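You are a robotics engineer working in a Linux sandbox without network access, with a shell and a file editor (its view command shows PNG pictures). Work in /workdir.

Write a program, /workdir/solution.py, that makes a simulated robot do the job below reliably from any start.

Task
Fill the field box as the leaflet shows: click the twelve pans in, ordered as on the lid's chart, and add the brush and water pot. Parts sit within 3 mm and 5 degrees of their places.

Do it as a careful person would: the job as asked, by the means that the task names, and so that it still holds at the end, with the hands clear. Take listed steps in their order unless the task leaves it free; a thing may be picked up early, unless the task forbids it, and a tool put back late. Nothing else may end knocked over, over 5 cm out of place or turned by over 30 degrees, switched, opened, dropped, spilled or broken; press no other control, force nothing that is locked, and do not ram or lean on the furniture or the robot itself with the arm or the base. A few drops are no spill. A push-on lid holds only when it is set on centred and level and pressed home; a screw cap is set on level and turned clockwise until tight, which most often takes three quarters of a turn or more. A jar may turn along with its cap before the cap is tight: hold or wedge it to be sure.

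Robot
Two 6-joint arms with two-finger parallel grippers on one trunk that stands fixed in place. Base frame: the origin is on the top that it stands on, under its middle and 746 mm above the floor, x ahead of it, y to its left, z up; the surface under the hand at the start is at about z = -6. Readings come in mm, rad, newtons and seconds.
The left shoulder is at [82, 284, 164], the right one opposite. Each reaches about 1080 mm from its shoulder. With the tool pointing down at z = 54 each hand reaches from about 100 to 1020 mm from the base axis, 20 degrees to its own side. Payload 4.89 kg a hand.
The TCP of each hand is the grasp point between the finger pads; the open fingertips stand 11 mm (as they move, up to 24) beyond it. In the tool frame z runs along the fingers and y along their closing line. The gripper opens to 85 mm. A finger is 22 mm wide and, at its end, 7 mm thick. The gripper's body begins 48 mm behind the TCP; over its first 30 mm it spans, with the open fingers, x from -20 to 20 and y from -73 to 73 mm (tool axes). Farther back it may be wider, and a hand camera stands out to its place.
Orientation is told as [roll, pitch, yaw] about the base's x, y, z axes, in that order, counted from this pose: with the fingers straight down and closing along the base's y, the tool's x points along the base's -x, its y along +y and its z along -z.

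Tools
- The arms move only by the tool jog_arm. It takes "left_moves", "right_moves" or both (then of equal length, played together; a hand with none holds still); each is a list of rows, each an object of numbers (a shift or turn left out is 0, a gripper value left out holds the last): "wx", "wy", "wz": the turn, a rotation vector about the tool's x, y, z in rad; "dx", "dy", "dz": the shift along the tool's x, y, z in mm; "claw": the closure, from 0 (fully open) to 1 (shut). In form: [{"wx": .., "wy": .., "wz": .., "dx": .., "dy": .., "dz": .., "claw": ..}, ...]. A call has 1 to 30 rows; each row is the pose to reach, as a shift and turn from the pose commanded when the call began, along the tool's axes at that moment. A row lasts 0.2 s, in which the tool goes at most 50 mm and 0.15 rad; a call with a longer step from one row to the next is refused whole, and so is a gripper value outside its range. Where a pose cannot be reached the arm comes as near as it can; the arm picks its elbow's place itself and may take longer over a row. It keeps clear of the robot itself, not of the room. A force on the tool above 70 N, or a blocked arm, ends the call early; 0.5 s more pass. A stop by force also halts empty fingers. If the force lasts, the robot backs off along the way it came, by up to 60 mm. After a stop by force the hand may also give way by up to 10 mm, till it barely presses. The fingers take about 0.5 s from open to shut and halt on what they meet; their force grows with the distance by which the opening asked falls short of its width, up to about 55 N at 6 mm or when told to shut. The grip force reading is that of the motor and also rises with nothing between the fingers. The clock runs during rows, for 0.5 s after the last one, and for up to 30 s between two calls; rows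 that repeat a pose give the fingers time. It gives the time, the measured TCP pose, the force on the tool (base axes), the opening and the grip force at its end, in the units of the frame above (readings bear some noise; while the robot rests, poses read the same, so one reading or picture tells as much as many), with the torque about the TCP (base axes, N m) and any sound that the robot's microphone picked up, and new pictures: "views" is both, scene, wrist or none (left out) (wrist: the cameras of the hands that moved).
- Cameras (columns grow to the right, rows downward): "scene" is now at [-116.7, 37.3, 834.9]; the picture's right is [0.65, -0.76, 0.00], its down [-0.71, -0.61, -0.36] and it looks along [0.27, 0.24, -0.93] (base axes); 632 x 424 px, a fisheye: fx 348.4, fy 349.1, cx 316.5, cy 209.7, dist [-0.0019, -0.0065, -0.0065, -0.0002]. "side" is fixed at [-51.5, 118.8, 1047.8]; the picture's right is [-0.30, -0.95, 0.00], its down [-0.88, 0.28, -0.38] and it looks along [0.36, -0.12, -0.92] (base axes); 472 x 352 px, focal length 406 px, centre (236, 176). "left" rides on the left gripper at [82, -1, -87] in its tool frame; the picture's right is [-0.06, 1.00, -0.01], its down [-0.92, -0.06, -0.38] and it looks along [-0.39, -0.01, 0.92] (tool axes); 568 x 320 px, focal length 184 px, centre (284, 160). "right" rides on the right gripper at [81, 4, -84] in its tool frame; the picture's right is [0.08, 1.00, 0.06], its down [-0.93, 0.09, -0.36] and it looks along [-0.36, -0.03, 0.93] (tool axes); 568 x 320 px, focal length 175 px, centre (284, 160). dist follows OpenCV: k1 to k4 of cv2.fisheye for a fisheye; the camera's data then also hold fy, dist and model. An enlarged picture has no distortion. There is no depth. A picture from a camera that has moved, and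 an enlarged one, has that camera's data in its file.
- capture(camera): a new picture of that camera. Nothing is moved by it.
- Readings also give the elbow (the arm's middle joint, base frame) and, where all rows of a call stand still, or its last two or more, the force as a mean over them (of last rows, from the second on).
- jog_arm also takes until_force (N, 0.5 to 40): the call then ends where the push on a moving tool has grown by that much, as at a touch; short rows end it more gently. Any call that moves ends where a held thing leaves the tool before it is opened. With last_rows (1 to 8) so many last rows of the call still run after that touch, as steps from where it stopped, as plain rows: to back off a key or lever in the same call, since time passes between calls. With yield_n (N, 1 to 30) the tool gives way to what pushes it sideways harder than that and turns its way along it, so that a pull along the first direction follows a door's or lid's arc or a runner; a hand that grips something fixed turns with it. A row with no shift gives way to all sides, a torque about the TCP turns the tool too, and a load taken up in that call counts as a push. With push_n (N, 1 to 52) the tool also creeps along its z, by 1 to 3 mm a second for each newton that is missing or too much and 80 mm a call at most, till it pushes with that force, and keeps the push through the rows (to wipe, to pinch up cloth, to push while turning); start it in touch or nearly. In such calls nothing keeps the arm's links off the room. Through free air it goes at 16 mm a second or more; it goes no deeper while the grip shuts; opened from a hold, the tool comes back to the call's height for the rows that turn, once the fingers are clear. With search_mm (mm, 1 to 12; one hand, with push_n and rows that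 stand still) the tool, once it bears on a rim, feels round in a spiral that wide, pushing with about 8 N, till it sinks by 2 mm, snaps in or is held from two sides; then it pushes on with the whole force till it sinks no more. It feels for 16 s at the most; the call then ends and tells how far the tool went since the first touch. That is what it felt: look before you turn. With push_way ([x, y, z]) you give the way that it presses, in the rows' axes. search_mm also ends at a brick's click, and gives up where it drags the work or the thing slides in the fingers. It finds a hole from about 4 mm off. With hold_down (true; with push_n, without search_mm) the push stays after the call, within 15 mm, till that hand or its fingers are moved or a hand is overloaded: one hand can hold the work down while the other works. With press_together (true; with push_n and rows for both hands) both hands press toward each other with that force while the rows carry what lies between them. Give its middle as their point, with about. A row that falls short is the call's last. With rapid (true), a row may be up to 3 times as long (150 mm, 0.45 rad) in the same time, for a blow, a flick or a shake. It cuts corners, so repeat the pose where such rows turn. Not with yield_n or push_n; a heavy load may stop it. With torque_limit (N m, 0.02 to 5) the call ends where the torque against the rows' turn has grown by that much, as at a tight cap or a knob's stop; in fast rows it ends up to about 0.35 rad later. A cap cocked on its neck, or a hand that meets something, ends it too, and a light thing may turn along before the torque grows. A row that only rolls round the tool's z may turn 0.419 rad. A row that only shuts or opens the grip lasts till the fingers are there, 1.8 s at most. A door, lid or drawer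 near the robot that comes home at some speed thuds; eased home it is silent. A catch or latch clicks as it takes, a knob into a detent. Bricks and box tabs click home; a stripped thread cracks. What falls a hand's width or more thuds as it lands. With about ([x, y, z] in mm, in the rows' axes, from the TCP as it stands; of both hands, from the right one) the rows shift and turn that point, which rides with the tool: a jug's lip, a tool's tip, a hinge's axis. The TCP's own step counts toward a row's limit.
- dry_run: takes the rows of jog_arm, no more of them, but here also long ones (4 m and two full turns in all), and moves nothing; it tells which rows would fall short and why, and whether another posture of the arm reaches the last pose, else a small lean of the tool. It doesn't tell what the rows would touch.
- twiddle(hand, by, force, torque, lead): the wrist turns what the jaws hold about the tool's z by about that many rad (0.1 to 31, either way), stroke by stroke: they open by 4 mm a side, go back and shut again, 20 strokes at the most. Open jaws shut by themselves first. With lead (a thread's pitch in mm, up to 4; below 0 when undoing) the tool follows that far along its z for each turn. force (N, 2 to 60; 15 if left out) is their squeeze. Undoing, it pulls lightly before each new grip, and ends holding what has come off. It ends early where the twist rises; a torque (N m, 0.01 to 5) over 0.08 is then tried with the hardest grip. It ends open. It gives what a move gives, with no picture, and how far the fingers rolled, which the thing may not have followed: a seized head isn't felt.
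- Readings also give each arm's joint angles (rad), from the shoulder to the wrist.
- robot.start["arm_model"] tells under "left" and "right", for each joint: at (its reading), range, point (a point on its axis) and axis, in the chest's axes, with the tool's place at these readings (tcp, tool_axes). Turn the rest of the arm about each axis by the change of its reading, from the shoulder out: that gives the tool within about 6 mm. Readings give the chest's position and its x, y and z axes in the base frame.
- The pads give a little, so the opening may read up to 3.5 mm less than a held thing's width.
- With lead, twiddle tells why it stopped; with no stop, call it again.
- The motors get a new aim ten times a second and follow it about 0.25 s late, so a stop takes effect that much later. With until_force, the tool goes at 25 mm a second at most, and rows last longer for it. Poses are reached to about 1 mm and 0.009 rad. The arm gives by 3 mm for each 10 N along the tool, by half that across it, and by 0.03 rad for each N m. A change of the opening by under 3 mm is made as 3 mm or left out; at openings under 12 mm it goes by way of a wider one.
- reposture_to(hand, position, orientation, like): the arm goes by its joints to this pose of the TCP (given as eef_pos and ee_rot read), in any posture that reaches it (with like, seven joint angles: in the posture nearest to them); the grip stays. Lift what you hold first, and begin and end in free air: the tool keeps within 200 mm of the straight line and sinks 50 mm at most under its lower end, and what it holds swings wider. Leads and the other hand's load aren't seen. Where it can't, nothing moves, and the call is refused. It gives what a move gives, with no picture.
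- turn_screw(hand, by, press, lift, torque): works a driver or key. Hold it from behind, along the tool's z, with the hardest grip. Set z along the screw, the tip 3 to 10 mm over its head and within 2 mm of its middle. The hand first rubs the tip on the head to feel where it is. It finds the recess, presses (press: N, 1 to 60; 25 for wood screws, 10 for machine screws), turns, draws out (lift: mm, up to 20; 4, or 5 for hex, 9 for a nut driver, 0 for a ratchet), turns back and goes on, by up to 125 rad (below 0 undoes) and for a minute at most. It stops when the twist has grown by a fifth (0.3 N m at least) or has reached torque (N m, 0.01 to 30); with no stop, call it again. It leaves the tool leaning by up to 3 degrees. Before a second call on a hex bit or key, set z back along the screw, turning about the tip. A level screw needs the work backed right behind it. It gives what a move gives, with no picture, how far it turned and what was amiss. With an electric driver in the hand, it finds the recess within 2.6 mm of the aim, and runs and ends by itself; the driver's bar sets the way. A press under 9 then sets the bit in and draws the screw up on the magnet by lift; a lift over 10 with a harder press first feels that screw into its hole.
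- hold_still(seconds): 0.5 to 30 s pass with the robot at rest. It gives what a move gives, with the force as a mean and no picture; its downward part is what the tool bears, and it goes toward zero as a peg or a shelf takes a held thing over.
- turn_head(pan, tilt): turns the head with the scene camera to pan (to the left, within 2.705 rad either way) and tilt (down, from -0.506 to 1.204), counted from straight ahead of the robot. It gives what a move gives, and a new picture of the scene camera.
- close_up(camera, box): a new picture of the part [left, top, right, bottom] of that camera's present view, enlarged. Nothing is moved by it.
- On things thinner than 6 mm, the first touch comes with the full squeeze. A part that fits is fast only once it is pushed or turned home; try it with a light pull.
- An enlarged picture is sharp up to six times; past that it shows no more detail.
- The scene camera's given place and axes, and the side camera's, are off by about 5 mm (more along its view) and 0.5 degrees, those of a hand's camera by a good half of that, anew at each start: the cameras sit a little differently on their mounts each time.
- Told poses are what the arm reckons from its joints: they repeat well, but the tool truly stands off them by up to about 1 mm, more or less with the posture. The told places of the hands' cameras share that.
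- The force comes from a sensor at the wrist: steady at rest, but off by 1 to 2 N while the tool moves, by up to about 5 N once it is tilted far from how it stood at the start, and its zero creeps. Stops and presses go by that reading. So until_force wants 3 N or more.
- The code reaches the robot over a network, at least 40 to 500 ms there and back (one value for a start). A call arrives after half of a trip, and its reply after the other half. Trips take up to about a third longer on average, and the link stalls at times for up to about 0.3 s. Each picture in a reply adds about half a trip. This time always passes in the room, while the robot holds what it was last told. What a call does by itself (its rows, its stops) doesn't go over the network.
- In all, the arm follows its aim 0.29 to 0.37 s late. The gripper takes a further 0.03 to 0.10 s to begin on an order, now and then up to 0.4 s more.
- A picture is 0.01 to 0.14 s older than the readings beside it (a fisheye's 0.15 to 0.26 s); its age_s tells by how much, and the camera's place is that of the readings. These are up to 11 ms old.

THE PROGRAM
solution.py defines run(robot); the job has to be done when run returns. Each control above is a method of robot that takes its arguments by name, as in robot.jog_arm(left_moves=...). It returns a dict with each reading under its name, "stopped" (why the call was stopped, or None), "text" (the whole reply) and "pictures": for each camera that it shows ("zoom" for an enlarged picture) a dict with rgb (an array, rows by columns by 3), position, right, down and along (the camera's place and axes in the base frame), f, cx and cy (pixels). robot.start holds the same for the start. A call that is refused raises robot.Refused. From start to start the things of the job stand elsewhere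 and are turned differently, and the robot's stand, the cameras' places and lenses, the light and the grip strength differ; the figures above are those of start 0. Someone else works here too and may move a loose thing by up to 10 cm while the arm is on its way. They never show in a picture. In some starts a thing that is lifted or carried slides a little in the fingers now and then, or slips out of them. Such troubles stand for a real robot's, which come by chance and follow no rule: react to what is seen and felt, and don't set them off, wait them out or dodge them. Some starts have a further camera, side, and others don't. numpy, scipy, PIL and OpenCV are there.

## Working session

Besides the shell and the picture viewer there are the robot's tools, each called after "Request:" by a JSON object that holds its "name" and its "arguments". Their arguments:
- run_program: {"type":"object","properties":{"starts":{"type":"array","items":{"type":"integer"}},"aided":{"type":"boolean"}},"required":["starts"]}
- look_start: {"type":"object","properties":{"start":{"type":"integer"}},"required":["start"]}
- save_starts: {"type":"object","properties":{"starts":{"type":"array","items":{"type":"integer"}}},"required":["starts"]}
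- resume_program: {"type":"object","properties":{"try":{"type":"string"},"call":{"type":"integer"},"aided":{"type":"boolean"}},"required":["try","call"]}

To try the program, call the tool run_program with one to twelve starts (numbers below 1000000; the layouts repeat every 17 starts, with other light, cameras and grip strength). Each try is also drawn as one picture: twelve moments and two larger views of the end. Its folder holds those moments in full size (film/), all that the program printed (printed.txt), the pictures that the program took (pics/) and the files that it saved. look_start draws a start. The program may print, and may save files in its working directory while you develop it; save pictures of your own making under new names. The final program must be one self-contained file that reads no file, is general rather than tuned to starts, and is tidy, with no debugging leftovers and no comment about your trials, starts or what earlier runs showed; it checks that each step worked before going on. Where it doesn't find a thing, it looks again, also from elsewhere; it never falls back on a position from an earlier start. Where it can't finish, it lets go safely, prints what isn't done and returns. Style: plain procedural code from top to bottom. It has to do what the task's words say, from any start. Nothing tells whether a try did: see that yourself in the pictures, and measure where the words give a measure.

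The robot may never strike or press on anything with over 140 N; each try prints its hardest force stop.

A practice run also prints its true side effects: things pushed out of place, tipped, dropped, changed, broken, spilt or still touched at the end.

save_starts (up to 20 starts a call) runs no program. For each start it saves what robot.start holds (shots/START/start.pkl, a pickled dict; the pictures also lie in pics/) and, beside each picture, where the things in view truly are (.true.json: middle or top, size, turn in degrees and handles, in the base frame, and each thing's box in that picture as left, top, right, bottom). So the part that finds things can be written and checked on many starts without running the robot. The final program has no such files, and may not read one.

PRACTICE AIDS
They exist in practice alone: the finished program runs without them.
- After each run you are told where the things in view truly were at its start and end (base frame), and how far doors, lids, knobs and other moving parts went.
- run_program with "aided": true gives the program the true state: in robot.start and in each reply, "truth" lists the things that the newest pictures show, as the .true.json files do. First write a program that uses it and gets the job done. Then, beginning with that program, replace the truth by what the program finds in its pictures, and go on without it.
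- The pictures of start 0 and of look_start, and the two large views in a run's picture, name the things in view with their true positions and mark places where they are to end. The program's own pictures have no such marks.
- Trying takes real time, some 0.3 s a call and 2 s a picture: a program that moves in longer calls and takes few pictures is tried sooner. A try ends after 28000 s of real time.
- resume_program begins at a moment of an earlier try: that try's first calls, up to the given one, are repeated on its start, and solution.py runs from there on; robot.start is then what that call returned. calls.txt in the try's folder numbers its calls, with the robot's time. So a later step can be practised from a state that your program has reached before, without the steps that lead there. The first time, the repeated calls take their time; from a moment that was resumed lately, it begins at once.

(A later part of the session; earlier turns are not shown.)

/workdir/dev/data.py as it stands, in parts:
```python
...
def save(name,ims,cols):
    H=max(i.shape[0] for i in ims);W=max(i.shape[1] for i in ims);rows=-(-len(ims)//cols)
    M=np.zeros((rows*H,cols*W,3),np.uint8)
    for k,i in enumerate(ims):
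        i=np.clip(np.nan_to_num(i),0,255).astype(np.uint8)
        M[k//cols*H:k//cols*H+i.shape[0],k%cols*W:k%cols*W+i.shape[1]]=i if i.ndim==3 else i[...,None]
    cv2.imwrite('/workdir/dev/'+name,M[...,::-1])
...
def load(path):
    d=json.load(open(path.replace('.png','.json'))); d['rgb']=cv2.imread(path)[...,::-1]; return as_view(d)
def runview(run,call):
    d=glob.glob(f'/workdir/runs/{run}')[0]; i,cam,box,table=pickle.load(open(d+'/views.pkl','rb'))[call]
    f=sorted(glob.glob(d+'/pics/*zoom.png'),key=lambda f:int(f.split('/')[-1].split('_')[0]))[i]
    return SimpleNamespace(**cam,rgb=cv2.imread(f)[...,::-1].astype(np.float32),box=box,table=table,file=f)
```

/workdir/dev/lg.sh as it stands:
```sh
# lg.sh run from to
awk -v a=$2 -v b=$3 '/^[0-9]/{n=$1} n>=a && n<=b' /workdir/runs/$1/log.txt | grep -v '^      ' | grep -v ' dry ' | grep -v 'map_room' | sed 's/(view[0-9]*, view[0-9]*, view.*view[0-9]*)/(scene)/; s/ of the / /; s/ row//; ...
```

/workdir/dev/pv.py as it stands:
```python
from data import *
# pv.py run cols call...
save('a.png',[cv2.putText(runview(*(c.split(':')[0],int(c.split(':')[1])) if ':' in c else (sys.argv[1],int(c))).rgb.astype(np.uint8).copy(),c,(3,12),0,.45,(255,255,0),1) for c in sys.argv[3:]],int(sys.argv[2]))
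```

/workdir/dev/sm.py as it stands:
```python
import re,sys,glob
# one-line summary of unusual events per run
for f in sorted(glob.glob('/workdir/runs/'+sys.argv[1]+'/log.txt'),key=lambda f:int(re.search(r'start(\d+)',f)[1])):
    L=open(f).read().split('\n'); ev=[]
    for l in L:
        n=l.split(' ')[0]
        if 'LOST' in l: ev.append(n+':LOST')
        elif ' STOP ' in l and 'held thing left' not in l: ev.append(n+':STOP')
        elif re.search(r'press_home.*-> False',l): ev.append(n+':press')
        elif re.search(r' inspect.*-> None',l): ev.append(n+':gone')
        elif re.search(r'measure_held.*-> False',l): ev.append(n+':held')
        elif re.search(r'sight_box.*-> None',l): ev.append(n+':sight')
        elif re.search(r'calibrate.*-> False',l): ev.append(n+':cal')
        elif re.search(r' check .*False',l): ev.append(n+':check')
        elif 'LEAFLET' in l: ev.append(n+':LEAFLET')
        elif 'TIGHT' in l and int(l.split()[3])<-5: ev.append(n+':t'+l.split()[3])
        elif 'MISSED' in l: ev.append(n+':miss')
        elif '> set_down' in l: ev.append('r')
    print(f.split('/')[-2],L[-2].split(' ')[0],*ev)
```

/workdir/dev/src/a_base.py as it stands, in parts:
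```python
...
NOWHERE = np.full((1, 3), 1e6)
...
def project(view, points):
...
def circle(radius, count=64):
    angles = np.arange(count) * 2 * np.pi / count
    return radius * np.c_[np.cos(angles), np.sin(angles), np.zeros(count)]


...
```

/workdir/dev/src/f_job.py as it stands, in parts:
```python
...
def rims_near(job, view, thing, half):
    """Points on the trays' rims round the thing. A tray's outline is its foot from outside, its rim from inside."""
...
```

Request:
{"name": "run_program", "arguments": {"starts": [5,6,7,8,9,10], "aided": true}}

```text
start 5: the program ran to its end; ended at 645 s after 421 calls; force stops 0; side effects: none; picture: runs/025_start5/film.png
truly, at the start (base frame, mm): field box middle [247.0, 109.0, 2.0], turned -86.0 degrees; travel brush middle [155.0, 326.0, 10.0], turned -3.0 degrees; steel water pot middle [322.0, -317.0, 10.0], turned -136.0 degrees; primrose paint pan middle [358.0, -139.0, 4.0], turned 58.0 degrees; marigold paint pan middle [301.0, -81.0, 4.0], turned -98.0 degrees; vermilion paint pan middle [289.0, -168.0, 4.0], turned 92.0 degrees; magenta paint pan middle [274.0, 382.0, 4.0], turned 141.0 degrees; violet paint pan middle [261.0, 516.0, -3.0], turned -37.0 degrees; cobalt paint pan middle [330.0, 321.0, 4.0], turned -73.0 degrees; turquoise paint pan middle [76.0, 95.0, -3.0], turned -55.0 degrees; leaf green paint pan middle [237.0, -81.0, 4.0], turned 57.0 degrees; buff paint pan middle [446.0, -90.0, -3.0], turned 9.0 degrees; sepia paint pan middle [113.0, 149.0, -3.0], turned -24.0 degrees; slate paint pan middle [354.0, -51.0, 4.0], turned -63.0 degrees; lamp black paint pan middle [97.0, 240.0, -3.0], turned 117.0 degrees; field box leaflet middle [575.0, 125.0, 125.0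], turned -81.0 degrees
truly, at the end (base frame, mm): field box middle [247.0, 109.0, 2.0], turned -86.0 degrees; travel brush middle [155.0, 326.0, 10.0], turned -3.0 degrees; steel water pot middle [322.0, -317.0, 10.0], turned -136.0 degrees; primrose paint pan middle [272.0, 198.0, 4.0], turned 94.0 degrees; marigold paint pan middle [274.0, 174.0, 4.0], turned 94.0 degrees; vermilion paint pan middle [289.0, -168.0, 4.0], turned 92.0 degrees; magenta paint pan middle [179.0, 0.0, -3.0], turned -90.0 degrees; violet paint pan middle [261.0, 516.0, -3.0], turned -37.0 degrees; cobalt paint pan middle [330.0, 321.0, 4.0], turned -73.0 degrees; turquoise paint pan middle [76.0, 95.0, -3.0], turned -55.0 degrees; leaf green paint pan middle [237.0, -81.0, 4.0], turned 57.0 degrees; buff paint pan middle [446.0, -90.0, -3.0], turned 9.0 degrees; sepia paint pan middle [113.0, 149.0, -3.0], turned -24.0 degrees; slate paint pan middle [354.0, -51.0, 4.0], turned -63.0 degrees; lamp black paint pan middle [97.0, 240.0, -3.0], turned 117.0 degrees; field box leaflet middle [575.0, 125.0, 125.0], turned -81.0 degrees
truly, parts that move: field box lid turns from 0 (shut) to 180 (open) degrees: 180 at the start, 180 to 180 on the way, 180 at the end
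Stopped: the pan 4 of the back row would not go in
Not in place: pan 4 of the back row, pan 3 of the back row, pan 5 of the back row, pan 6 of the back row, pan 1 of the front row, pan 2 of the front row, pan 4 of the front row, pan 3 of the front row, pan 5 of the front row, pan 6 of the front row, brush, water pot

start 6: the program ran to its end; ended at 1019 s after 631 calls; force stops 0; side effects: none; picture: runs/025_start6/film.png
truly, at the start (base frame, mm): field box middle [307.0, 14.0, 3.0], turned -92.0 degrees; travel brush middle [263.0, 369.0, 12.0], turned 68.0 degrees; steel water pot middle [530.0, -242.0, 10.0], turned -130.0 degrees; primrose paint pan middle [413.0, -82.0, -2.0], turned 88.0 degrees; marigold paint pan middle [371.0, -161.0, 5.0], turned -136.0 degrees; vermilion paint pan middle [350.0, 216.0, 4.0], turned 33.0 degrees; magenta paint pan middle [329.0, -183.0, 5.0], turned -6.0 degrees; violet paint pan middle [461.0, 163.0, -2.0], turned -135.0 degrees; cobalt paint pan middle [384.0, -229.0, 5.0], turned 77.0 degrees; turquoise paint pan middle [448.0, 252.0, -2.0], turned 145.0 degrees; leaf green paint pan middle [288.0, 185.0, 4.0], turned 172.0 degrees; buff paint pan middle [328.0, -408.0, -2.0], turned -10.0 degrees; sepia paint pan middle [116.0, 12.0, -2.0], turned 106.0 degrees; slate paint pan middle [290.0, 235.0, 4.0], turned -171.0 degrees; lamp black paint pan middle [293.0, -261.0, 5.0], turned 166.0 degrees; field box leaflet middle [624.0, 67.0, 126.0], turned -83.0 degrees
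truly, at the end (base frame, mm): field box middle [306.0, 15.0, 3.0], turned -92.0 degrees; travel brush middle [307.0, 41.0, 11.0], turned -91.0 degrees; steel water pot middle [304.0, -73.0, 15.0], turned -42.0 degrees; primrose paint pan middle [338.0, 98.0, 4.0], turned 88.0 degrees; marigold paint pan middle [338.0, 74.0, 4.0], turned -92.0 degrees; vermilion paint pan middle [337.0, 51.0, 4.0], turned -92.0 degrees; magenta paint pan middle [336.0, 28.0, 4.0], turned -92.0 degrees; violet paint pan middle [336.0, 5.0, 4.0], turned -92.0 degrees; cobalt paint pan middle [335.0, -19.0, 4.0], turned 88.0 degrees; turquoise paint pan middle [279.0, 99.0, 4.0], turned 88.0 degrees; leaf green paint pan middle [278.0, 76.0, 4.0], turned -92.0 degrees; buff paint pan middle [277.0, 53.0, 4.0], turned 88.0 degrees; sepia paint pan middle [277.0, 30.0, 4.0], turned 89.0 degrees; slate paint pan middle [276.0, 6.0, 4.0], turned 89.0 degrees; lamp black paint pan middle [275.0, -17.0, 4.0], turned -92.0 degrees
truly, parts that move: field box lid turns from 0 (shut) to 180 (open) degrees: 180 at the start, 180 to 180 on the way, 180 at the end
The field box is filled.

start 7: the program ran to its end; ended at 1662 s after 1315 calls; force stops 0; side effects: none; picture: runs/025_start7/film.png
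truly, at the start (base frame, mm): field box middle [302.0, -45.0, 8.0], turned -74.0 degrees; travel brush middle [277.0, 311.0, 16.0], turned 172.0 degrees; steel water pot middle [551.0, -313.0, 14.0], turned -158.0 degrees; primrose paint pan middle [88.0, -125.0, 3.0], turned 99.0 degrees; marigold paint pan middle [335.0, -221.0, 9.0], turned 62.0 degrees; vermilion paint pan middle [259.0, 222.0, 9.0], turned 9.0 degrees; magenta paint pan middle [351.0, 224.0, 9.0], turned -66.0 degrees; violet paint pan middle [172.0, 41.0, 3.0], turned 168.0 degrees; cobalt paint pan middle [394.0, -216.0, 9.0], turned 9.0 degrees; turquoise paint pan middle [460.0, 196.0, 3.0], turned 175.0 degrees; leaf green paint pan middle [323.0, -328.0, 9.0], turned 69.0 degrees; buff paint pan middle [490.0, -171.0, 3.0], turned 175.0 degrees; sepia paint pan middle [353.0, 144.0, 9.0], turned -98.0 degrees; slate paint pan middle [411.0, -298.0, 9.0], turned 6.0 degrees; lamp black paint pan middle [466.0, 137.0, 3.0], turned -167.0 degrees; field box leaflet middle [621.0, -14.0, 131.0], turned -85.0 degrees
truly, at the end (base frame, mm): field box middle [301.0, -44.0, 8.0], turned -74.0 degrees; travel brush middle [277.0, 311.0, 16.0], turned 173.0 degrees; steel water pot middle [551.0, -313.0, 14.0], turned -158.0 degrees; primrose paint pan middle [306.0, 42.0, 9.0], turned -73.0 degrees; marigold paint pan middle [343.0, -42.0, 11.0], turned 105.0 degrees; vermilion paint pan middle [319.0, -1.0, 9.0], turned -74.0 degrees; magenta paint pan middle [325.0, -23.0, 9.0], turned -74.0 degrees; violet paint pan middle [264.0, -35.0, 12.0], turned -115.0 degrees; cobalt paint pan middle [338.0, -67.0, 9.0], turned -74.0 degrees; turquoise paint pan middle [251.0, 26.0, 9.0],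 turned 106.0 degrees; leaf green paint pan middle [257.0, 4.0, 9.0], turned 107.0 degrees; buff paint pan middle [490.0, -171.0, 3.0], turned 175.0 degrees; sepia paint pan middle [280.0, 180.0, 9.0], turned 90.0 degrees; slate paint pan middle [411.0, -298.0, 9.0], turned 6.0 degrees; lamp black paint pan middle [466.0, 137.0, 3.0], turned -167.0 degrees
truly, parts that move: field box lid turns from 0 (shut) to 180 (open) degrees: 180 at the start, 180 to 180 on the way, 180 at the end
skipped pan 2 of the back row
skipped pan 5 of the back row
Stopped: the pan 4 of the front row would not go in
Not in place: pan 4 of the front row, pan 3 of the front row, pan 5 of the front row, pan 6 of the front row, brush, water pot

start 8: the program ran to its end; ended at 1364 s after 1182 calls; force stops 0; side effects: none; picture: runs/025_start8/film.png
truly, at the start (base frame, mm): field box middle [333.0, 42.0, 4.0], turned -95.0 degrees; travel brush middle [194.0, 259.0, 7.0], turned 14.0 degrees; steel water pot middle [349.0, -285.0, 17.0], turned -123.0 degrees; primrose paint pan middle [468.0, -181.0, -1.0], turned -70.0 degrees; marigold paint pan middle [391.0, -175.0, 5.0], turned -56.0 degrees; vermilion paint pan middle [288.0, 322.0, 5.0], turned -31.0 degrees; magenta paint pan middle [369.0, -233.0, 5.0], turned 54.0 degrees; violet paint pan middle [275.0, 475.0, -1.0], turned 157.0 degrees; cobalt paint pan middle [407.0, 235.0, 5.0], turned -95.0 degrees; turquoise paint pan middle [318.0, -220.0, 5.0], turned 83.0 degrees; leaf green paint pan middle [361.0, 245.0, 5.0], turned -111.0 degrees; buff paint pan middle [142.0, -8.0, -1.0], turned -4.0 degrees; sepia paint pan middle [328.0, -159.0, 5.0], turned -120.0 degrees; slate paint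 pan middle [342.0, 339.0, 5.0], turned -82.0 degrees; lamp black paint pan middle [453.0, 470.0, -1.0], turned -4.0 degrees; field box leaflet middle [657.0, 6.0, 126.0], turned -93.0 degrees
truly, at the end (base frame, mm): field box middle [339.0, 59.0, 4.0], turned -94.0 degrees; travel brush middle [341.0, 86.0, 12.0], turned -93.0 degrees; steel water pot middle [349.0, -285.0, 17.0], turned -123.0 degrees; primrose paint pan middle [375.0, 143.0, 5.0], turned 86.0 degrees; marigold paint pan middle [374.0, 119.0, 5.0], turned -94.0 degrees; vermilion paint pan middle [372.0, 95.0, 5.0], turned -94.0 degrees; magenta paint pan middle [370.0, 71.0, 5.0], turned 86.0 degrees; violet paint pan middle [369.0, 47.0, 5.0], turned -94.0 degrees; cobalt paint pan middle [367.0, 23.0, 5.0], turned 86.0 degrees; turquoise paint pan middle [314.0, 148.0, 5.0], turned 86.0 degrees; leaf green paint pan middle [312.0, 124.0, 5.0], turned 86.0 degrees; buff paint pan middle [311.0, 100.0, 5.0], turned 86.0 degrees; sepia paint pan middle [309.0, 75.0, 5.0], turned -94.0 degrees; slate paint pan middle [307.0, 51.0, 5.0], turned -94.0 degrees; lamp black paint pan middle [306.0, 27.0, 5.0], turned -94.0 degrees
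truly, parts that move: field box lid turns from 0 (shut) to 180 (open) degrees: 180 at the start, 180 to 180 on the way, 180 at the end
Stopped: the water pot would not go in
Not in place: water pot

start 9: the program ran to its end; ended at 1508 s after 974 calls; force stops 0; side effects: none; picture: runs/025_start9/film.png
truly, at the start (base frame, mm): field box middle [286.0, -93.0, 3.0], turned -92.0 degrees; travel brush middle [376.0, 295.0, -1.0], turned -37.0 degrees; steel water pot middle [62.0, -62.0, 10.0], turned 83.0 degrees; primrose paint pan middle [448.0, -242.0, -1.0], turned -156.0 degrees; marigold paint pan middle [351.0, -279.0, 5.0], turned 30.0 degrees; vermilion paint pan middle [380.0, 93.0, 4.0], turned 166.0 degrees; magenta paint pan middle [297.0, -266.0, 5.0], turned -54.0 degrees; violet paint pan middle [280.0, 210.0, 4.0], turned 76.0 degrees; cobalt paint pan middle [315.0, -363.0, 5.0], turned 87.0 degrees; turquoise paint pan middle [465.0, 44.0, -1.0], turned 173.0 degrees; leaf green paint pan middle [353.0, 190.0, 4.0], turned 37.0 degrees; buff paint pan middle [551.0, -312.0, -1.0], turned -17.0 degrees; sepia paint pan middle [226.0, 332.0, -1.0], turned 165.0 degrees; slate paint pan middle [339.0, -326.0, 5.0], turned 130.0 degrees; lamp black paint pan middle [131.0, 59.0, -1.0], turned 20.0 degrees; field box leaflet middle [608.0, -65.0, 127.0], turned -93.0 degrees
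truly, at the end (base frame, mm): field box middle [288.0, -90.0, 3.0], turned -93.0 degrees; travel brush middle [289.0, -66.0, 11.0], turned -93.0 degrees; steel water pot middle [284.0, -173.0, 15.0], turned -15.0 degrees; primrose paint pan middle [321.0, -13.0, 5.0], turned -92.0 degrees; marigold paint pan middle [319.0, -35.0, 5.0], turned 87.0 degrees; vermilion paint pan middle [318.0, -57.0, 5.0], turned 87.0 degrees; magenta paint pan middle [317.0, -79.0, 5.0], turned -93.0 degrees; violet paint pan middle [316.0, -101.0, 5.0], turned 86.0 degrees; cobalt paint pan middle [315.0, -123.0, 5.0], turned 87.0 degrees; turquoise paint pan middle [264.0, -10.0, 5.0], turned 87.0 degrees; leaf green paint pan middle [263.0, -32.0, 5.0], turned 87.0 degrees; buff paint pan middle [262.0, -54.0, 5.0], turned -93.0 degrees; sepia paint pan middle [261.0, -76.0, 5.0], turned 87.0 degrees; slate paint pan middle [260.0, -98.0, 5.0], turned 88.0 degrees; lamp black paint pan middle [258.0, -120.0, 5.0], turned -93.0 degrees
truly, parts that move: field box lid turns from 0 (shut) to 180 (open) degrees: 180 at the start, 180 to 180 on the way, 180 at the end
The field box is filled.

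start 10: the program ran to its end; ended at 1729 s after 1493 calls; force stops 2, the hardest at 70 N; side effects: none; picture: runs/025_start10/film.png
truly, at the start (base frame, mm): field box middle [309.0, -81.0, 8.0], turned -93.0 degrees; travel brush middle [337.0, 345.0, 4.0], turned -4.0 degrees; steel water pot middle [473.0, -326.0, 15.0], turned 110.0 degrees; primrose paint pan middle [264.0, -391.0, 9.0], turned -120.0 degrees; marigold paint pan middle [299.0, -284.0, 9.0], turned -82.0 degrees; vermilion paint pan middle [256.0, 255.0, 9.0], turned -72.0 degrees; magenta paint pan middle [349.0, 157.0, 9.0], turned 39.0 degrees; violet paint pan middle [461.0, 68.0, 3.0], turned 167.0 degrees; cobalt paint pan middle [326.0, -327.0, 9.0], turned -97.0 degrees; turquoise paint pan middle [226.0, 337.0, 3.0], turned -7.0 degrees; leaf green paint pan middle [396.0, 92.0, 9.0], turned 170.0 degrees; buff paint pan middle [437.0, -167.0, 3.0], turned 13.0 degrees; sepia paint pan middle [216.0, -364.0, 9.0], turned -56.0 degrees; slate paint pan middle [335.0, -259.0, 9.0], turned -69.0 degrees; lamp black paint pan middle [122.0, -20.0, 3.0], turned -146.0 degrees; field box leaflet middle [642.0, -111.0, 131.0], turned -97.0 degrees
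truly, at the end (base frame, mm): field box middle [308.0, -80.0, 8.0], turned -93.0 degrees; travel brush middle [337.0, 345.0, 4.0], turned -4.0 degrees; steel water pot middle [473.0, -326.0, 15.0], turned 110.0 degrees; primrose paint pan middle [341.0, 1.0, 9.0], turned 87.0 degrees; marigold paint pan middle [340.0, -22.0, 9.0], turned 87.0 degrees; vermilion paint pan middle [339.0, -45.0, 9.0], turned 87.0 degrees; magenta paint pan middle [338.0, -68.0, 9.0], turned -93.0 degrees; violet paint pan middle [337.0, -91.0, 9.0], turned 87.0 degrees; cobalt paint pan middle [263.0, -3.0, 11.0], turned -3.0 degrees; turquoise paint pan middle [291.0, 51.0, 7.0], turned 28.0 degrees; leaf green paint pan middle [180.0, 199.0, 3.0], turned 90.0 degrees; buff paint pan middle [437.0, -167.0, 3.0], turned 13.0 degrees; sepia paint pan middle [216.0, -364.0, 9.0], turned -56.0 degrees; slate paint pan middle [336.0, -259.0, 9.0], turned -69.0 degrees; lamp black paint pan middle [122.0, -20.0, 3.0], turned -146.0 degrees; field box leaflet middle [642.0, -111.0, 131.0], turned -97.0 degrees
truly, parts that move: field box lid turns from 0 (shut) to 180 (open) degrees: 180 at the start, 180 to 180 on the way, 180 at the end
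skipped pan 6 of the back row
skipped pan 1 of the front row
Stopped: the pan 2 of the front row would not go in
Not in place: pan 2 of the front row, pan 4 of the front row, pan 3 of the front row, pan 5 of the front row, pan 6 of the front row, brush, water pot
```

```bash
cd /workdir; python3 dev/sm.py '025*'
```

```text
025_start5 418 r r r r r r r r r r r r r r
025_start6 629 r r r r
025_start7 1313 r 127:sight 127:LOST 159:miss 172:miss 186:miss 205:miss 224:miss r 356:sight 356:LOST r 474:sight 474:LOST r r r r r 656:gone r r r r r 892:press 905:press r 935:press 947:press r 978:press 991:press r 1021:press 1033:press r r 1082:press 1095:press r 1125:press 1137:press r 1168:press 1181:press r 1211:press 1223:press r 1253:press 1265:press r 1295:press 1307:press r
025_start8 1180 r r r r 328:miss 347:gone r r r r r 1024:miss 1038:miss 1053:miss 1067:miss 1085:miss 1101:miss 1115:miss 1130:miss 1144:miss 1152:gone 1166:miss 1180:miss
025_start9 972 r r r r r r r r r 793:check 822:check 863:check 904:press 916:press r
025_start10 1491 45:STOP r r r r r r 321:gone r r r r r r r r r r r r r r r 891:press 898:LOST r r r r r r r r r 1203:LOST r r r 1312:press 1324:STOP 1329:press r r r r r r r r r
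```

```bash
cd /workdir; sh dev/lg.sh 025_start5 150 215 | grep -v 'notice\|fit ' | cut -c1-120 | head -14; echo; sh dev/lg.sh 025_start8 1010 1040 | cut -c1-130; echo; sh dev/lg.sh 025_start9 770 795 | cut -c1-130; echo;  sh dev/lg.sh 025_start10 43 47 | cut -c1-200; grep -h 'LOST\|LANDED\|CLOSE' runs/025*/log.txt | sed "s/'size.*'yaw/'yaw/; s/, 'box.*}//; s/'//g" | cut -c1-170
```

```text
152 sight_box right 3.14 100 85 -> view152 [245.7 135.3 -2.3 -1.494 1.031] 
153 check right (pan 2 back) -> None [True_] 
153 fill_in pan 2 back -> None 
153 > fill_in pan 4 back
181 approach grip left w31 yaw -0.69 lean 0.35 slide 0 False 
186 inspect pan[273.9 382.4 8.7 0 0 2.463]#2:0.11/0.32 ERR magent [-0.1 0.4 -0.7] 0 tilt 0 
206 approach grip left w31 yaw -0.68 lean 0.35 slide 0 False 
208 lower left [276.7 380.1 28.5 -0 0.350 -0.678] 4 -> 0.42 
209 jog left [276.7, 380.1, 29.0] [0.7, 3.1, 3.4] 30.8 
210 pick_up pan 4 back pan[277.3 384.9 4.5 0 0 2.453]#2:0.05/0.27 ERR magent [4.3 1.9 -58.9] -0 tilt 0 -> True 
210 > set_down 
213 jog left [179.9, -3.1, 22.6] [-0.5, 2.7, 1.2] 30.8 touch
213 lower left [180.0 -3.6 16.6 0.011 0.349 -1.563] 3 -> 6.03 
213 let_go width 30.8

1012 approach grip right w43 yaw 0.00 lean 0 slide 0 True 
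1017 notice (view1017) 1 
1017 fit pot (view1015, view1017) moved [0.0 7.2 0.5 0 0 0] q 0.68 ERR steel [-37.0 245.2 -2.9] 123 tilt 0
1017 fit pot (view1015, view1017) moved [3.6 7.2 -5.8 0 0 0] q 0.68 ERR steel [-38.1 245.6 -1.2] 123 tilt 0
1017 fit pot (view1015, view1017) moved [6.4 7.6 -10.0 0 0 0] q 0.63 ERR steel [-39.9 246.5 2.6] 123 tilt 0
1017 inspect pot[312.0 -39.8 31.5 0 0 0] ERR steel [-37.0 245.2 -2.9] 123 tilt 0 
1019 approach grip right w43 yaw 0.00 lean 0 slide 0 True 
1021 lower right [312.0 -39.8 38.4 0 0 0] 4 -> 0.58 
1022 let_go width 0.0
1024 pick_up water pot pot[310.0 -44.0 31.0 0 0 0] ERR steel [-39.0 241.0 -3.4] 123 tilt 0 -> False 
1024 MISSED
1026 approach grip right w43 yaw -1.57 lean 0 slide 0 True 
1031 notice (view1031) 1 
1031 fit pot (view1029, view1031) moved [2.8 -4.0 -8.6 0 0 0] q 0.67 ERR steel [-21.2 246.2 -12.0] 123 tilt 0
1031 fit pot (view1029, view1031) moved [4.0 -3.2 -9.3 0 0 0] q 0.64 ERR steel [-20.4 251.3 -4.7] 123 tilt 0
1031 fit pot (view1029, view1031) moved [4.8 -2.8 -10.0 0 0 0] q 0.57 ERR steel [-20.0 256.0 2.6] 123 tilt 0
1031 inspect pot[327.8 -38.8 22.4 0 0 0] ERR steel [-21.2 246.2 -12.0] 123 tilt 0 
1033 approach grip right w43 yaw -1.57 lean 0 slide 0 True 
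1035 lower right [327.8 -38.8 29.3 0 0 -1.571] 4 -> 0.08 
1036 let_go width 0.0
1038 pick_up water pot pot[312.0 -39.8 31.5 0 0 0] ERR steel [-37.0 245.2 -2.9] 123 tilt 0 -> False 
1038 MISSED

771 approach grip right w39 yaw 2.36 lean 0 slide 0 True 
773 lower right [62.2 -62.4 32.6 0 0 2.356] 4 -> 0.12 
775 pick_up water pot pot[60.0 -61.0 27.4 0 0 0] ERR steel [-2.0 2.0 -52.4] -83 tilt 0 -> True 
778 sight_box right 3.14 90.14 -> view778 [289.3 -66.5 -1.5 -1.633 0.932] 
779 fit pot (view779) moved [-1.2 0.5 -1.1 -0.001 -0.001 0] q 0.64 ERR steel [-0.2 1.5 -3.4] -82 tilt 0
779 measure_held -> True [1.3 0.4 -10.5 -0.005 -0.002 -2.356] 
781 jog right [282.3, -174.8, 55.8] [-0.3, -0.7, -0.4] 38.8 
782 jog right [283.8, -174.9, 44.2] [-0.1, -0.9, 0.2] 38.8 touch
782 lower right [282.9 -174.6 35.8 -0.002 -0.005 1.508] 1.50 -> 8.44 
783 jog right [283.8, -174.8, 44.1] [-2.0, -0.8, 5.7] 38.8 
784 jog right [283.8, -174.5, 43.0] [-2.1, -0.2, 8.5] 38.8 
785 jog right [283.8, -174.3, 43.9] [-1.0, -0.5, 2.7] 38.8 
785 press_home water pot [282.9 -174.6 39.8 -0.002 -0.005 1.508] -> True 
785 let_go width 38.8
787 put_in water pot -> True 
790 sight_box right 3.14 100 85 -> view790 [289.1 -66.5 -1.5 -1.633 0.932] 
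793 fit pot (view793) moved [-3.6 0.6 -0.5 0 0 0] q 0.68 ERR steel [0.3 2.4 -4.1] -128 tilt 7
793 check right (water pot) -> None [False_] 
795 approach grip right w39 yaw 1.57 lean 0 slide 0 True 

45 jog right [311.1, -44.4, 26.2] [0.0, 0.0, 0.2] 0.0 STOP stopped in 18 (right hand): the force on the tool passed its limit at 70 N (the readings ar
45 lower right [310.9 -44.4 8.1 0 0 1.513] 2 -> 18.15 
898 LOST pan [334.1 -112.5 91.1 0.000 0.005 1.513] from [325.5 -327.4 14.9 0.000 0.000 1.445] boxXY [55.2 27.4 88.3]
908 LANDED {name: cobalt paint pan, centre: [264.0, -7.0, 12.0], yaw: -3.0, tilt: 154, foot_top_z: [3.0, 20.0]} boxXY [-46.1 -48.7 9.2] (view901)
911 CLOSE view911
914 CLOSE view914
1203 LOST pan [283.8 6.7 88.6 0.007 0.005 -1.627] from [200.5 20.0 8.7 0.000 0.000 1.568] boxXY [-60.8 -30.1 85.1]
1213 LANDED {name: turquoise paint pan, centre: [291.0, 51.0, 7.0], yaw: 28.0, tilt: 90, foot_top_z: [-2.0, 17.0]} boxXY [-105.4 -25.6 3.5] (view1206)
1216 CLOSE view1216
1219 CLOSE view1219
127 LOST pan [284.0 -101.7 81.0 -0.003 -0.005 -0.621] from [199.4 -139.7 6.9 0.000 0.000 1.578] boxXY [73.7 -33.4 77.9]
137 LANDED {name: marigold paint pan, centre: [280.0, -135.0, 3.0], yaw: -176.0, tilt: 0, foot_top_z: [-2.0, 8.0]} boxXY [104.4 -46.8 -0.1] (view130)
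356 LOST pan [328.1 -64.7 81.7 0.002 0.000 0.070] from [421.6 -119.9 7.5 0.000 0.000 1.575] boxXY [52.8 18.9 78.6]
366 LANDED {name: marigold paint pan, centre: [346.0, -46.0, 12.0], yaw: 105.0, tilt: 176, foot_top_z: [6.0, 18.0]} boxXY [40.1 41.4 8.9] (view359)
369 CLOSE view369
372 CLOSE view372
474 LOST pan [298.9 -37.0 82.4 0.003 0.005 -1.281] from [171.6 40.7 8.1 0.000 0.000 2.926] boxXY [15.1 -0.4 79.1]
484 LANDED {name: violet paint pan, centre: [263.0, -36.0, 12.0], yaw: -111.0, tilt: 13, foot_top_z: [3.0, 21.0]} boxXY [4.0 -34.6 8.7] (view477)
487 CLOSE view487
490 CLOSE view490
```

```bash
cd /workdir/dev; python3 pv.py 025_start10 3 911 914 1219 025_start7:369 025_start7:372 025_start7:490; cd ..; sh dev/lg.sh 025_start5 214 240 | grep approach;  sh dev/lg.sh 025_start10 36 62 | cut -c1-130 | grep -v follow; sh dev/lg.sh 025_start10 880 898 | cut -c1-130
```

```text
217 approach grip left w20 yaw -0.01 lean 0 slide 0 False 
224 approach grip left w20 yaw 0.00 lean 0 slide 0 False 
235 approach grip left w20 yaw -0.00 lean 0 slide 0 False 
38 sight_box right 0 100 85 -> view38 [312.9 -57.1 3.5 -1.626 0.953] 
42 sight_box right 3.14 100 85 -> view42 [307.7 -55.1 3.5 -1.626 0.952] 
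45 jog right [311.1, -44.4, 26.2] [0.0, 0.0, 0.2] 0.0 STOP stopped in 18 (right hand): the force on the tool passed its limit at 7
45 lower right [310.9 -44.4 8.1 0 0 1.513] 2 -> 18.15 
49 sight_box right 3.14 100 85 -> view49 [307.3 -54.8 3.5 -1.626 0.952] 
49 calibrate right -> True [310.2 -56.1 2.8 -1.629 0.977][-4.2 -0.4 -5.0 0.001 0.007 0.006] (3.4s)
59 notice (view52) 15 
59 > fill_in pan 1 back
880 pick_up pan 6 back pan[325.6 -326.3 11.3 0 0 1.445]#5:0.05/0.36 ERR cobalt [0.6 0.7 -58.8] -0 tilt 0 -> True 
883 sight_box right 3.15 78.85 -> view883 [309.9 -55.9 2.8 -1.628 0.977] 
884 fit pan (view884) moved [0.2 -0.7 0.1 -0 0.009 0.002] q 1.00 ERR cobalt [0.5 -0.9 0.4] -0 tilt 1
884 measure_held -> True [0.1 -0.3 -18.1 0.002 0.006 -0.003] 
886 jog right [335.3, -115.9, 47.6] [-0.1, 0.7, 0.9] 29.2 
887 jog right [335.9, -115.4, 36.3] [0.0, 0.7, 1.5] 29.2 touch
887 lower right [335.7 -115.4 27.6 -0.002 -0.006 1.516] 1.50 -> 8.71 
888 jog right [336.0, -115.3, 36.2] [-0.9, -0.3, 6.2] 29.2 
889 jog right [336.1, -115.3, 36.1] [-2.2, -1.1, 11.9] 29.2 
890 jog right [336.0, -115.3, 36.0] [-1.5, -1.9, 17.1] 29.2 
891 jog right [335.9, -115.3, 36.3] [-0.3, 0.5, 1.5] 29.2 
891 press_home pan 6 back [335.7 -115.4 31.6 -0.002 -0.006 1.516] -> False 
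895 sight_box right 3.14 78.82 -> view895 [309.9 -55.8 2.8 -1.628 0.977] 
896 fit pan (view896) moved [1.2 0.0 -4.3 -0.002 -0.014 0.001] q 1.00 ERR cobalt [0.3 0.4 -1.4] 0 tilt 0
896 measure_held -> True [1.3 -0.3 -22.3 -0 -0.008 -0.002] 
897 jog right [334.0, -112.5, 71.3] [0.3, 0.5, -0.2] 0.0 STOP stopped in 2 (right hand): the held thing left the tool; the command
898 LOST pan [334.1 -112.5 91.1 0 0.005 1.513] from [325.5 -327.4 14.9 0 0 1.445] boxXY [55.2 27.4 88.3]
898 put_in pan 6 back -> False 
```

View /workdir/dev/a.png

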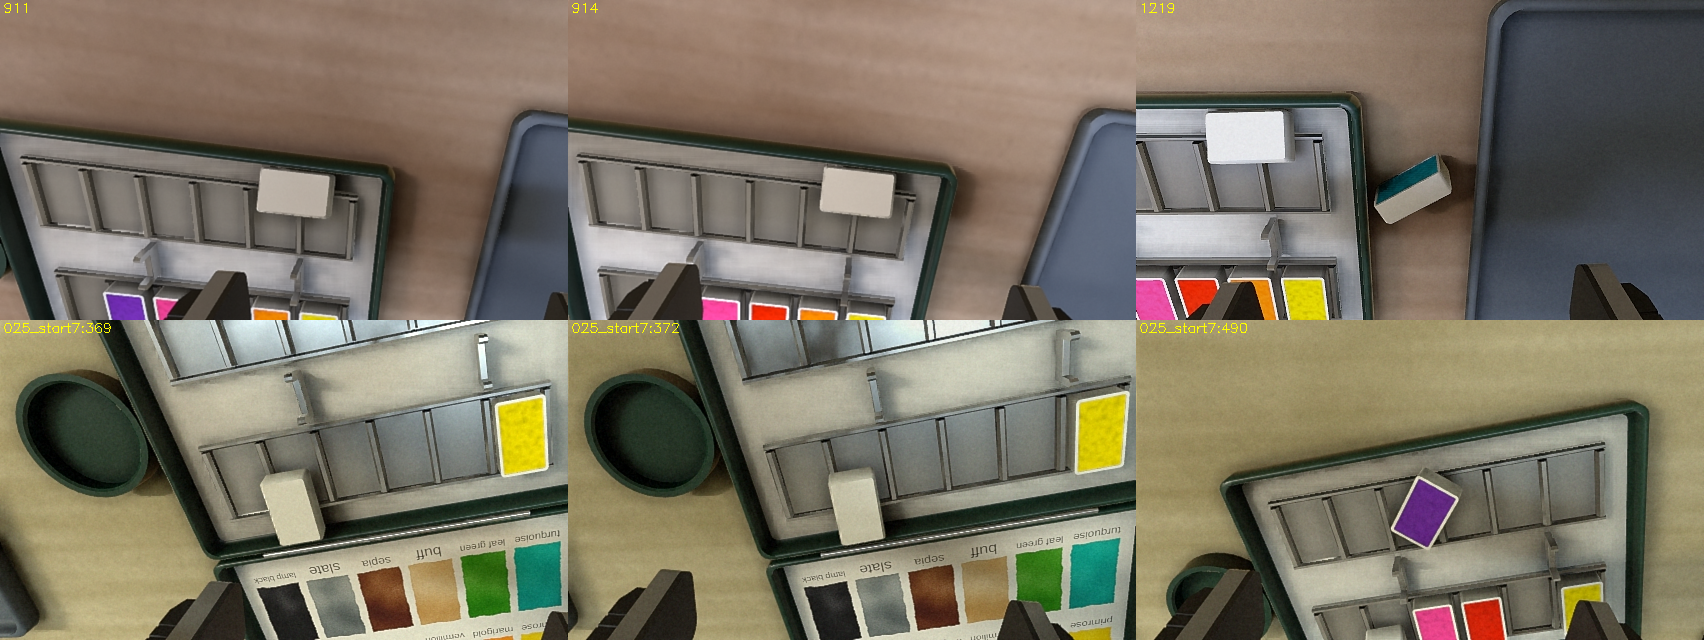

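```bash
cd /workdir; for r in 025_start7 025_start10 017_start0 025_start8; do grep measure_held runs/$r/log.txt | sed 's/.*\[//; s/\].*//' | awk '{printf "%s/%s/%.2f ", $1,$3,$5}'; echo; done; cd dev; cat >> data.py <<'E'
def fits(runs,kind):
    for d in sorted(glob.glob(f'/workdir/runs/{runs}/fits.pkl')):
        run=d.split('/')[-2]; last=None
        for k,calls,guess,slack,s,r,T in pickle.load(open(d,'rb')):
            if k==kind and calls!=last: yield run,calls,[runview(run,c) for c in calls],guess,slack,s,r,T
            last=calls
def dots(v,pts,col=(255,0,255),im=None,r=0):
    im=v.rgb.astype(np.uint8).copy() if im is None else im
    for p in project(v,pts): cv2.circle(im,(int(p[0]),int(p[1])),r,col,-1)
    return im
E
cat > t9.py <<'E'
from data import *
ims=[]
v=runview('025_start5',222); th=SimpleNamespace(kind='pan',pose=np.array([179.5,0,2,0,0,1.57]))
job=SimpleNamespace(box=v.box,table=v.table,leaflet=NOWHERE,things=[th],parts=[])
ims.append(dots(v,rims_near(job,v,th,45)))
for run,calls,V,g,slack,s,r,T in fits('025_start[69]','pot'):
    t=T['steel water pot']; top=np.add(t['centre'],[0,0,17*s]); print(run[-2:],calls,t['size'],t['foot_top_z'],t['tilt'],round(s,3),(r[0][:3]-top).round(1),round(r[1],2))
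    if len(ims)<6: ims.append(dots(V[-1],np.vstack([top+circle(21*s),top+circle(18.5*s)]),r=1))
save('a.png',ims,3)
E
python3 t9.py
```

```text
-4.4/-18.9/-0.00 3.1/-17.5/0.01 0.2/-18.9/0.01 -1.1/-16.1/0.00 -0.3/-18.6/0.00 -4.8/-18.4/-0.01 3.5/-19.4/-0.00 3.2/-18.3/0.00 3.2/-18.3/0.01 3.5/-18.1/0.01 3.4/-18.1/0.01 3.2/-18.1/0.01 3.2/-18.4/0.00 2.4/-18.3/0.01 2.5/-18.2/0.01 3.0/-17.5/0.01 3.1/-17.7/0.01 3.3/-18.1/0.00 3.2/-18.0/0.00 3.3/-18.2/0.00 3.7/-18.3/0.00 2.9/-17.9/0.01 2.8/-17.6/0.01 3.3/-18.1/0.01 3.7/-17.9/0.01 2.6/-17.5/0.01 2.4/-17.3/0.01 
-3.6/-18.0/0.01 4.0/-17.7/0.01 3.1/-17.0/-0.01 -0.3/-16.6/0.01 -4.6/-17.5/0.01 0.1/-18.1/0.01 1.3/-22.3/-0.01 3.3/-19.2/0.00 -4.8/-18.4/0.01 -5.0/-18.1/-0.00 
-4.9/-17.3/0.01 2.5/-17.1/0.00 3.4/-16.4/-0.01 3.2/-17.8/0.01 0.1/-17.3/0.00 -4.4/-18.4/0.00 -1.2/-17.8/-0.00 -4.2/-21.1/0.00 -3.5/-16.0/0.00 -3.5/-17.1/0.01 -4.1/-18.6/0.01 4.1/-17.4/0.01 -0.1/-16.0/0.01 -0.4/-17.6/0.01 5.3/-17.8/0.01 -1.4/-17.9/-0.00 10.0/-21.8/0.01 3.1/-8.6/-0.00 
-3.7/-16.9/-0.02 -4.3/-17.9/0.01 -4.3/-16.5/0.01 0.3/-17.3/0.00 3.3/-17.2/0.01 0.0/-18.1/-0.01 -3.1/-17.6/0.02 -4.8/-17.3/-0.00 -4.3/-19.8/-0.01 -0.8/-17.6/0.00 -4.6/-16.5/-0.00 -0.2/-17.0/0.00 7.9/-22.1/0.00 
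t6 [586, 588] [42.0, 42.0, 34.0] [-7.0, 27.0] 0 0.987 [ 0.2  0.4 -2.1] 0.77
t6 [598] [42.0, 42.0, 34.0] [51.0, 85.0] 0 0.985 [-0.   0.8 -1.7] 0.64
t6 [610] [42.0, 42.0, 34.0] [-2.0, 32.0] 0 0.985 [ 0.1  0.3 -1.3] 0.78
t6 [629] [42.0, 42.0, 34.0] [-2.0, 32.0] 0 0.985 [ 0.   0.5 -1.3] 0.79
t9 [767, 769] [39.0, 39.0, 32.0] [-6.0, 26.0] 0 0.932 [ 0.2 -0.4 -2.1] 0.77
t9 [779] [39.0, 39.0, 32.0] [50.0, 82.0] 0 0.932 [-0.2  1.5 -3.4] 0.64
t9 [793] [39.0, 39.0, 32.0] [-2.0, 36.0] 7 0.932 [ 0.3  2.4 -4.1] 0.68
t9 [798, 800] [39.0, 39.0, 32.0] [-2.0, 36.0] 7 0.932 [  2.    5.8 -10.5] 0.64
t9 [810] [39.0, 39.0, 32.0] [45.0, 82.0] 5 0.932 [-0.3  4.8 -6.9] 0.68
t9 [822] [39.0, 39.0, 32.0] [-4.0, 42.0] 16 0.932 [ 0.5  3.6 -6.1] 0.53
t9 [837, 839] [39.0, 39.0, 32.0] [-4.0, 42.0] 16 0.932 [ 3.2  1.6 -6.9] 0.61
t9 [849] [39.0, 39.0, 32.0] [52.0, 86.0] 1 0.932 [-0.3  2.1 -3. ] 0.65
t9 [863] [39.0, 39.0, 32.0] [-3.0, 36.0] 8 0.932 [ 0.5  2.2 -4.1] 0.69
t9 [884, 886] [39.0, 39.0, 32.0] [-3.0, 36.0] 8 0.932 [ 0.2  1.6 -1.4] 0.75
t9 [897] [39.0, 39.0, 32.0] [45.0, 81.0] 5 0.932 [ 0.4 -2.5  1. ] 0.64
t9 [909] [39.0, 39.0, 32.0] [44.0, 81.0] 6 0.932 [-1.  -4.3  3. ] 0.65
t9 [927, 929] [39.0, 39.0, 32.0] [0.0, 32.0] 0 0.932 [-0.3  0.6 -1.1] 0.87
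t9 [939] [39.0, 39.0, 32.0] [49.0, 81.0] 0 0.932 [-0.   3.3 -4.6] 0.65
t9 [953] [39.0, 39.0, 32.0] [-1.0, 31.0] 0 0.932 [-0.   0.4 -2.1] 0.76
t9 [972] [39.0, 39.0, 32.0] [-1.0, 31.0] 0 0.932 [-0.2  0.3 -2.1] 0.76
```

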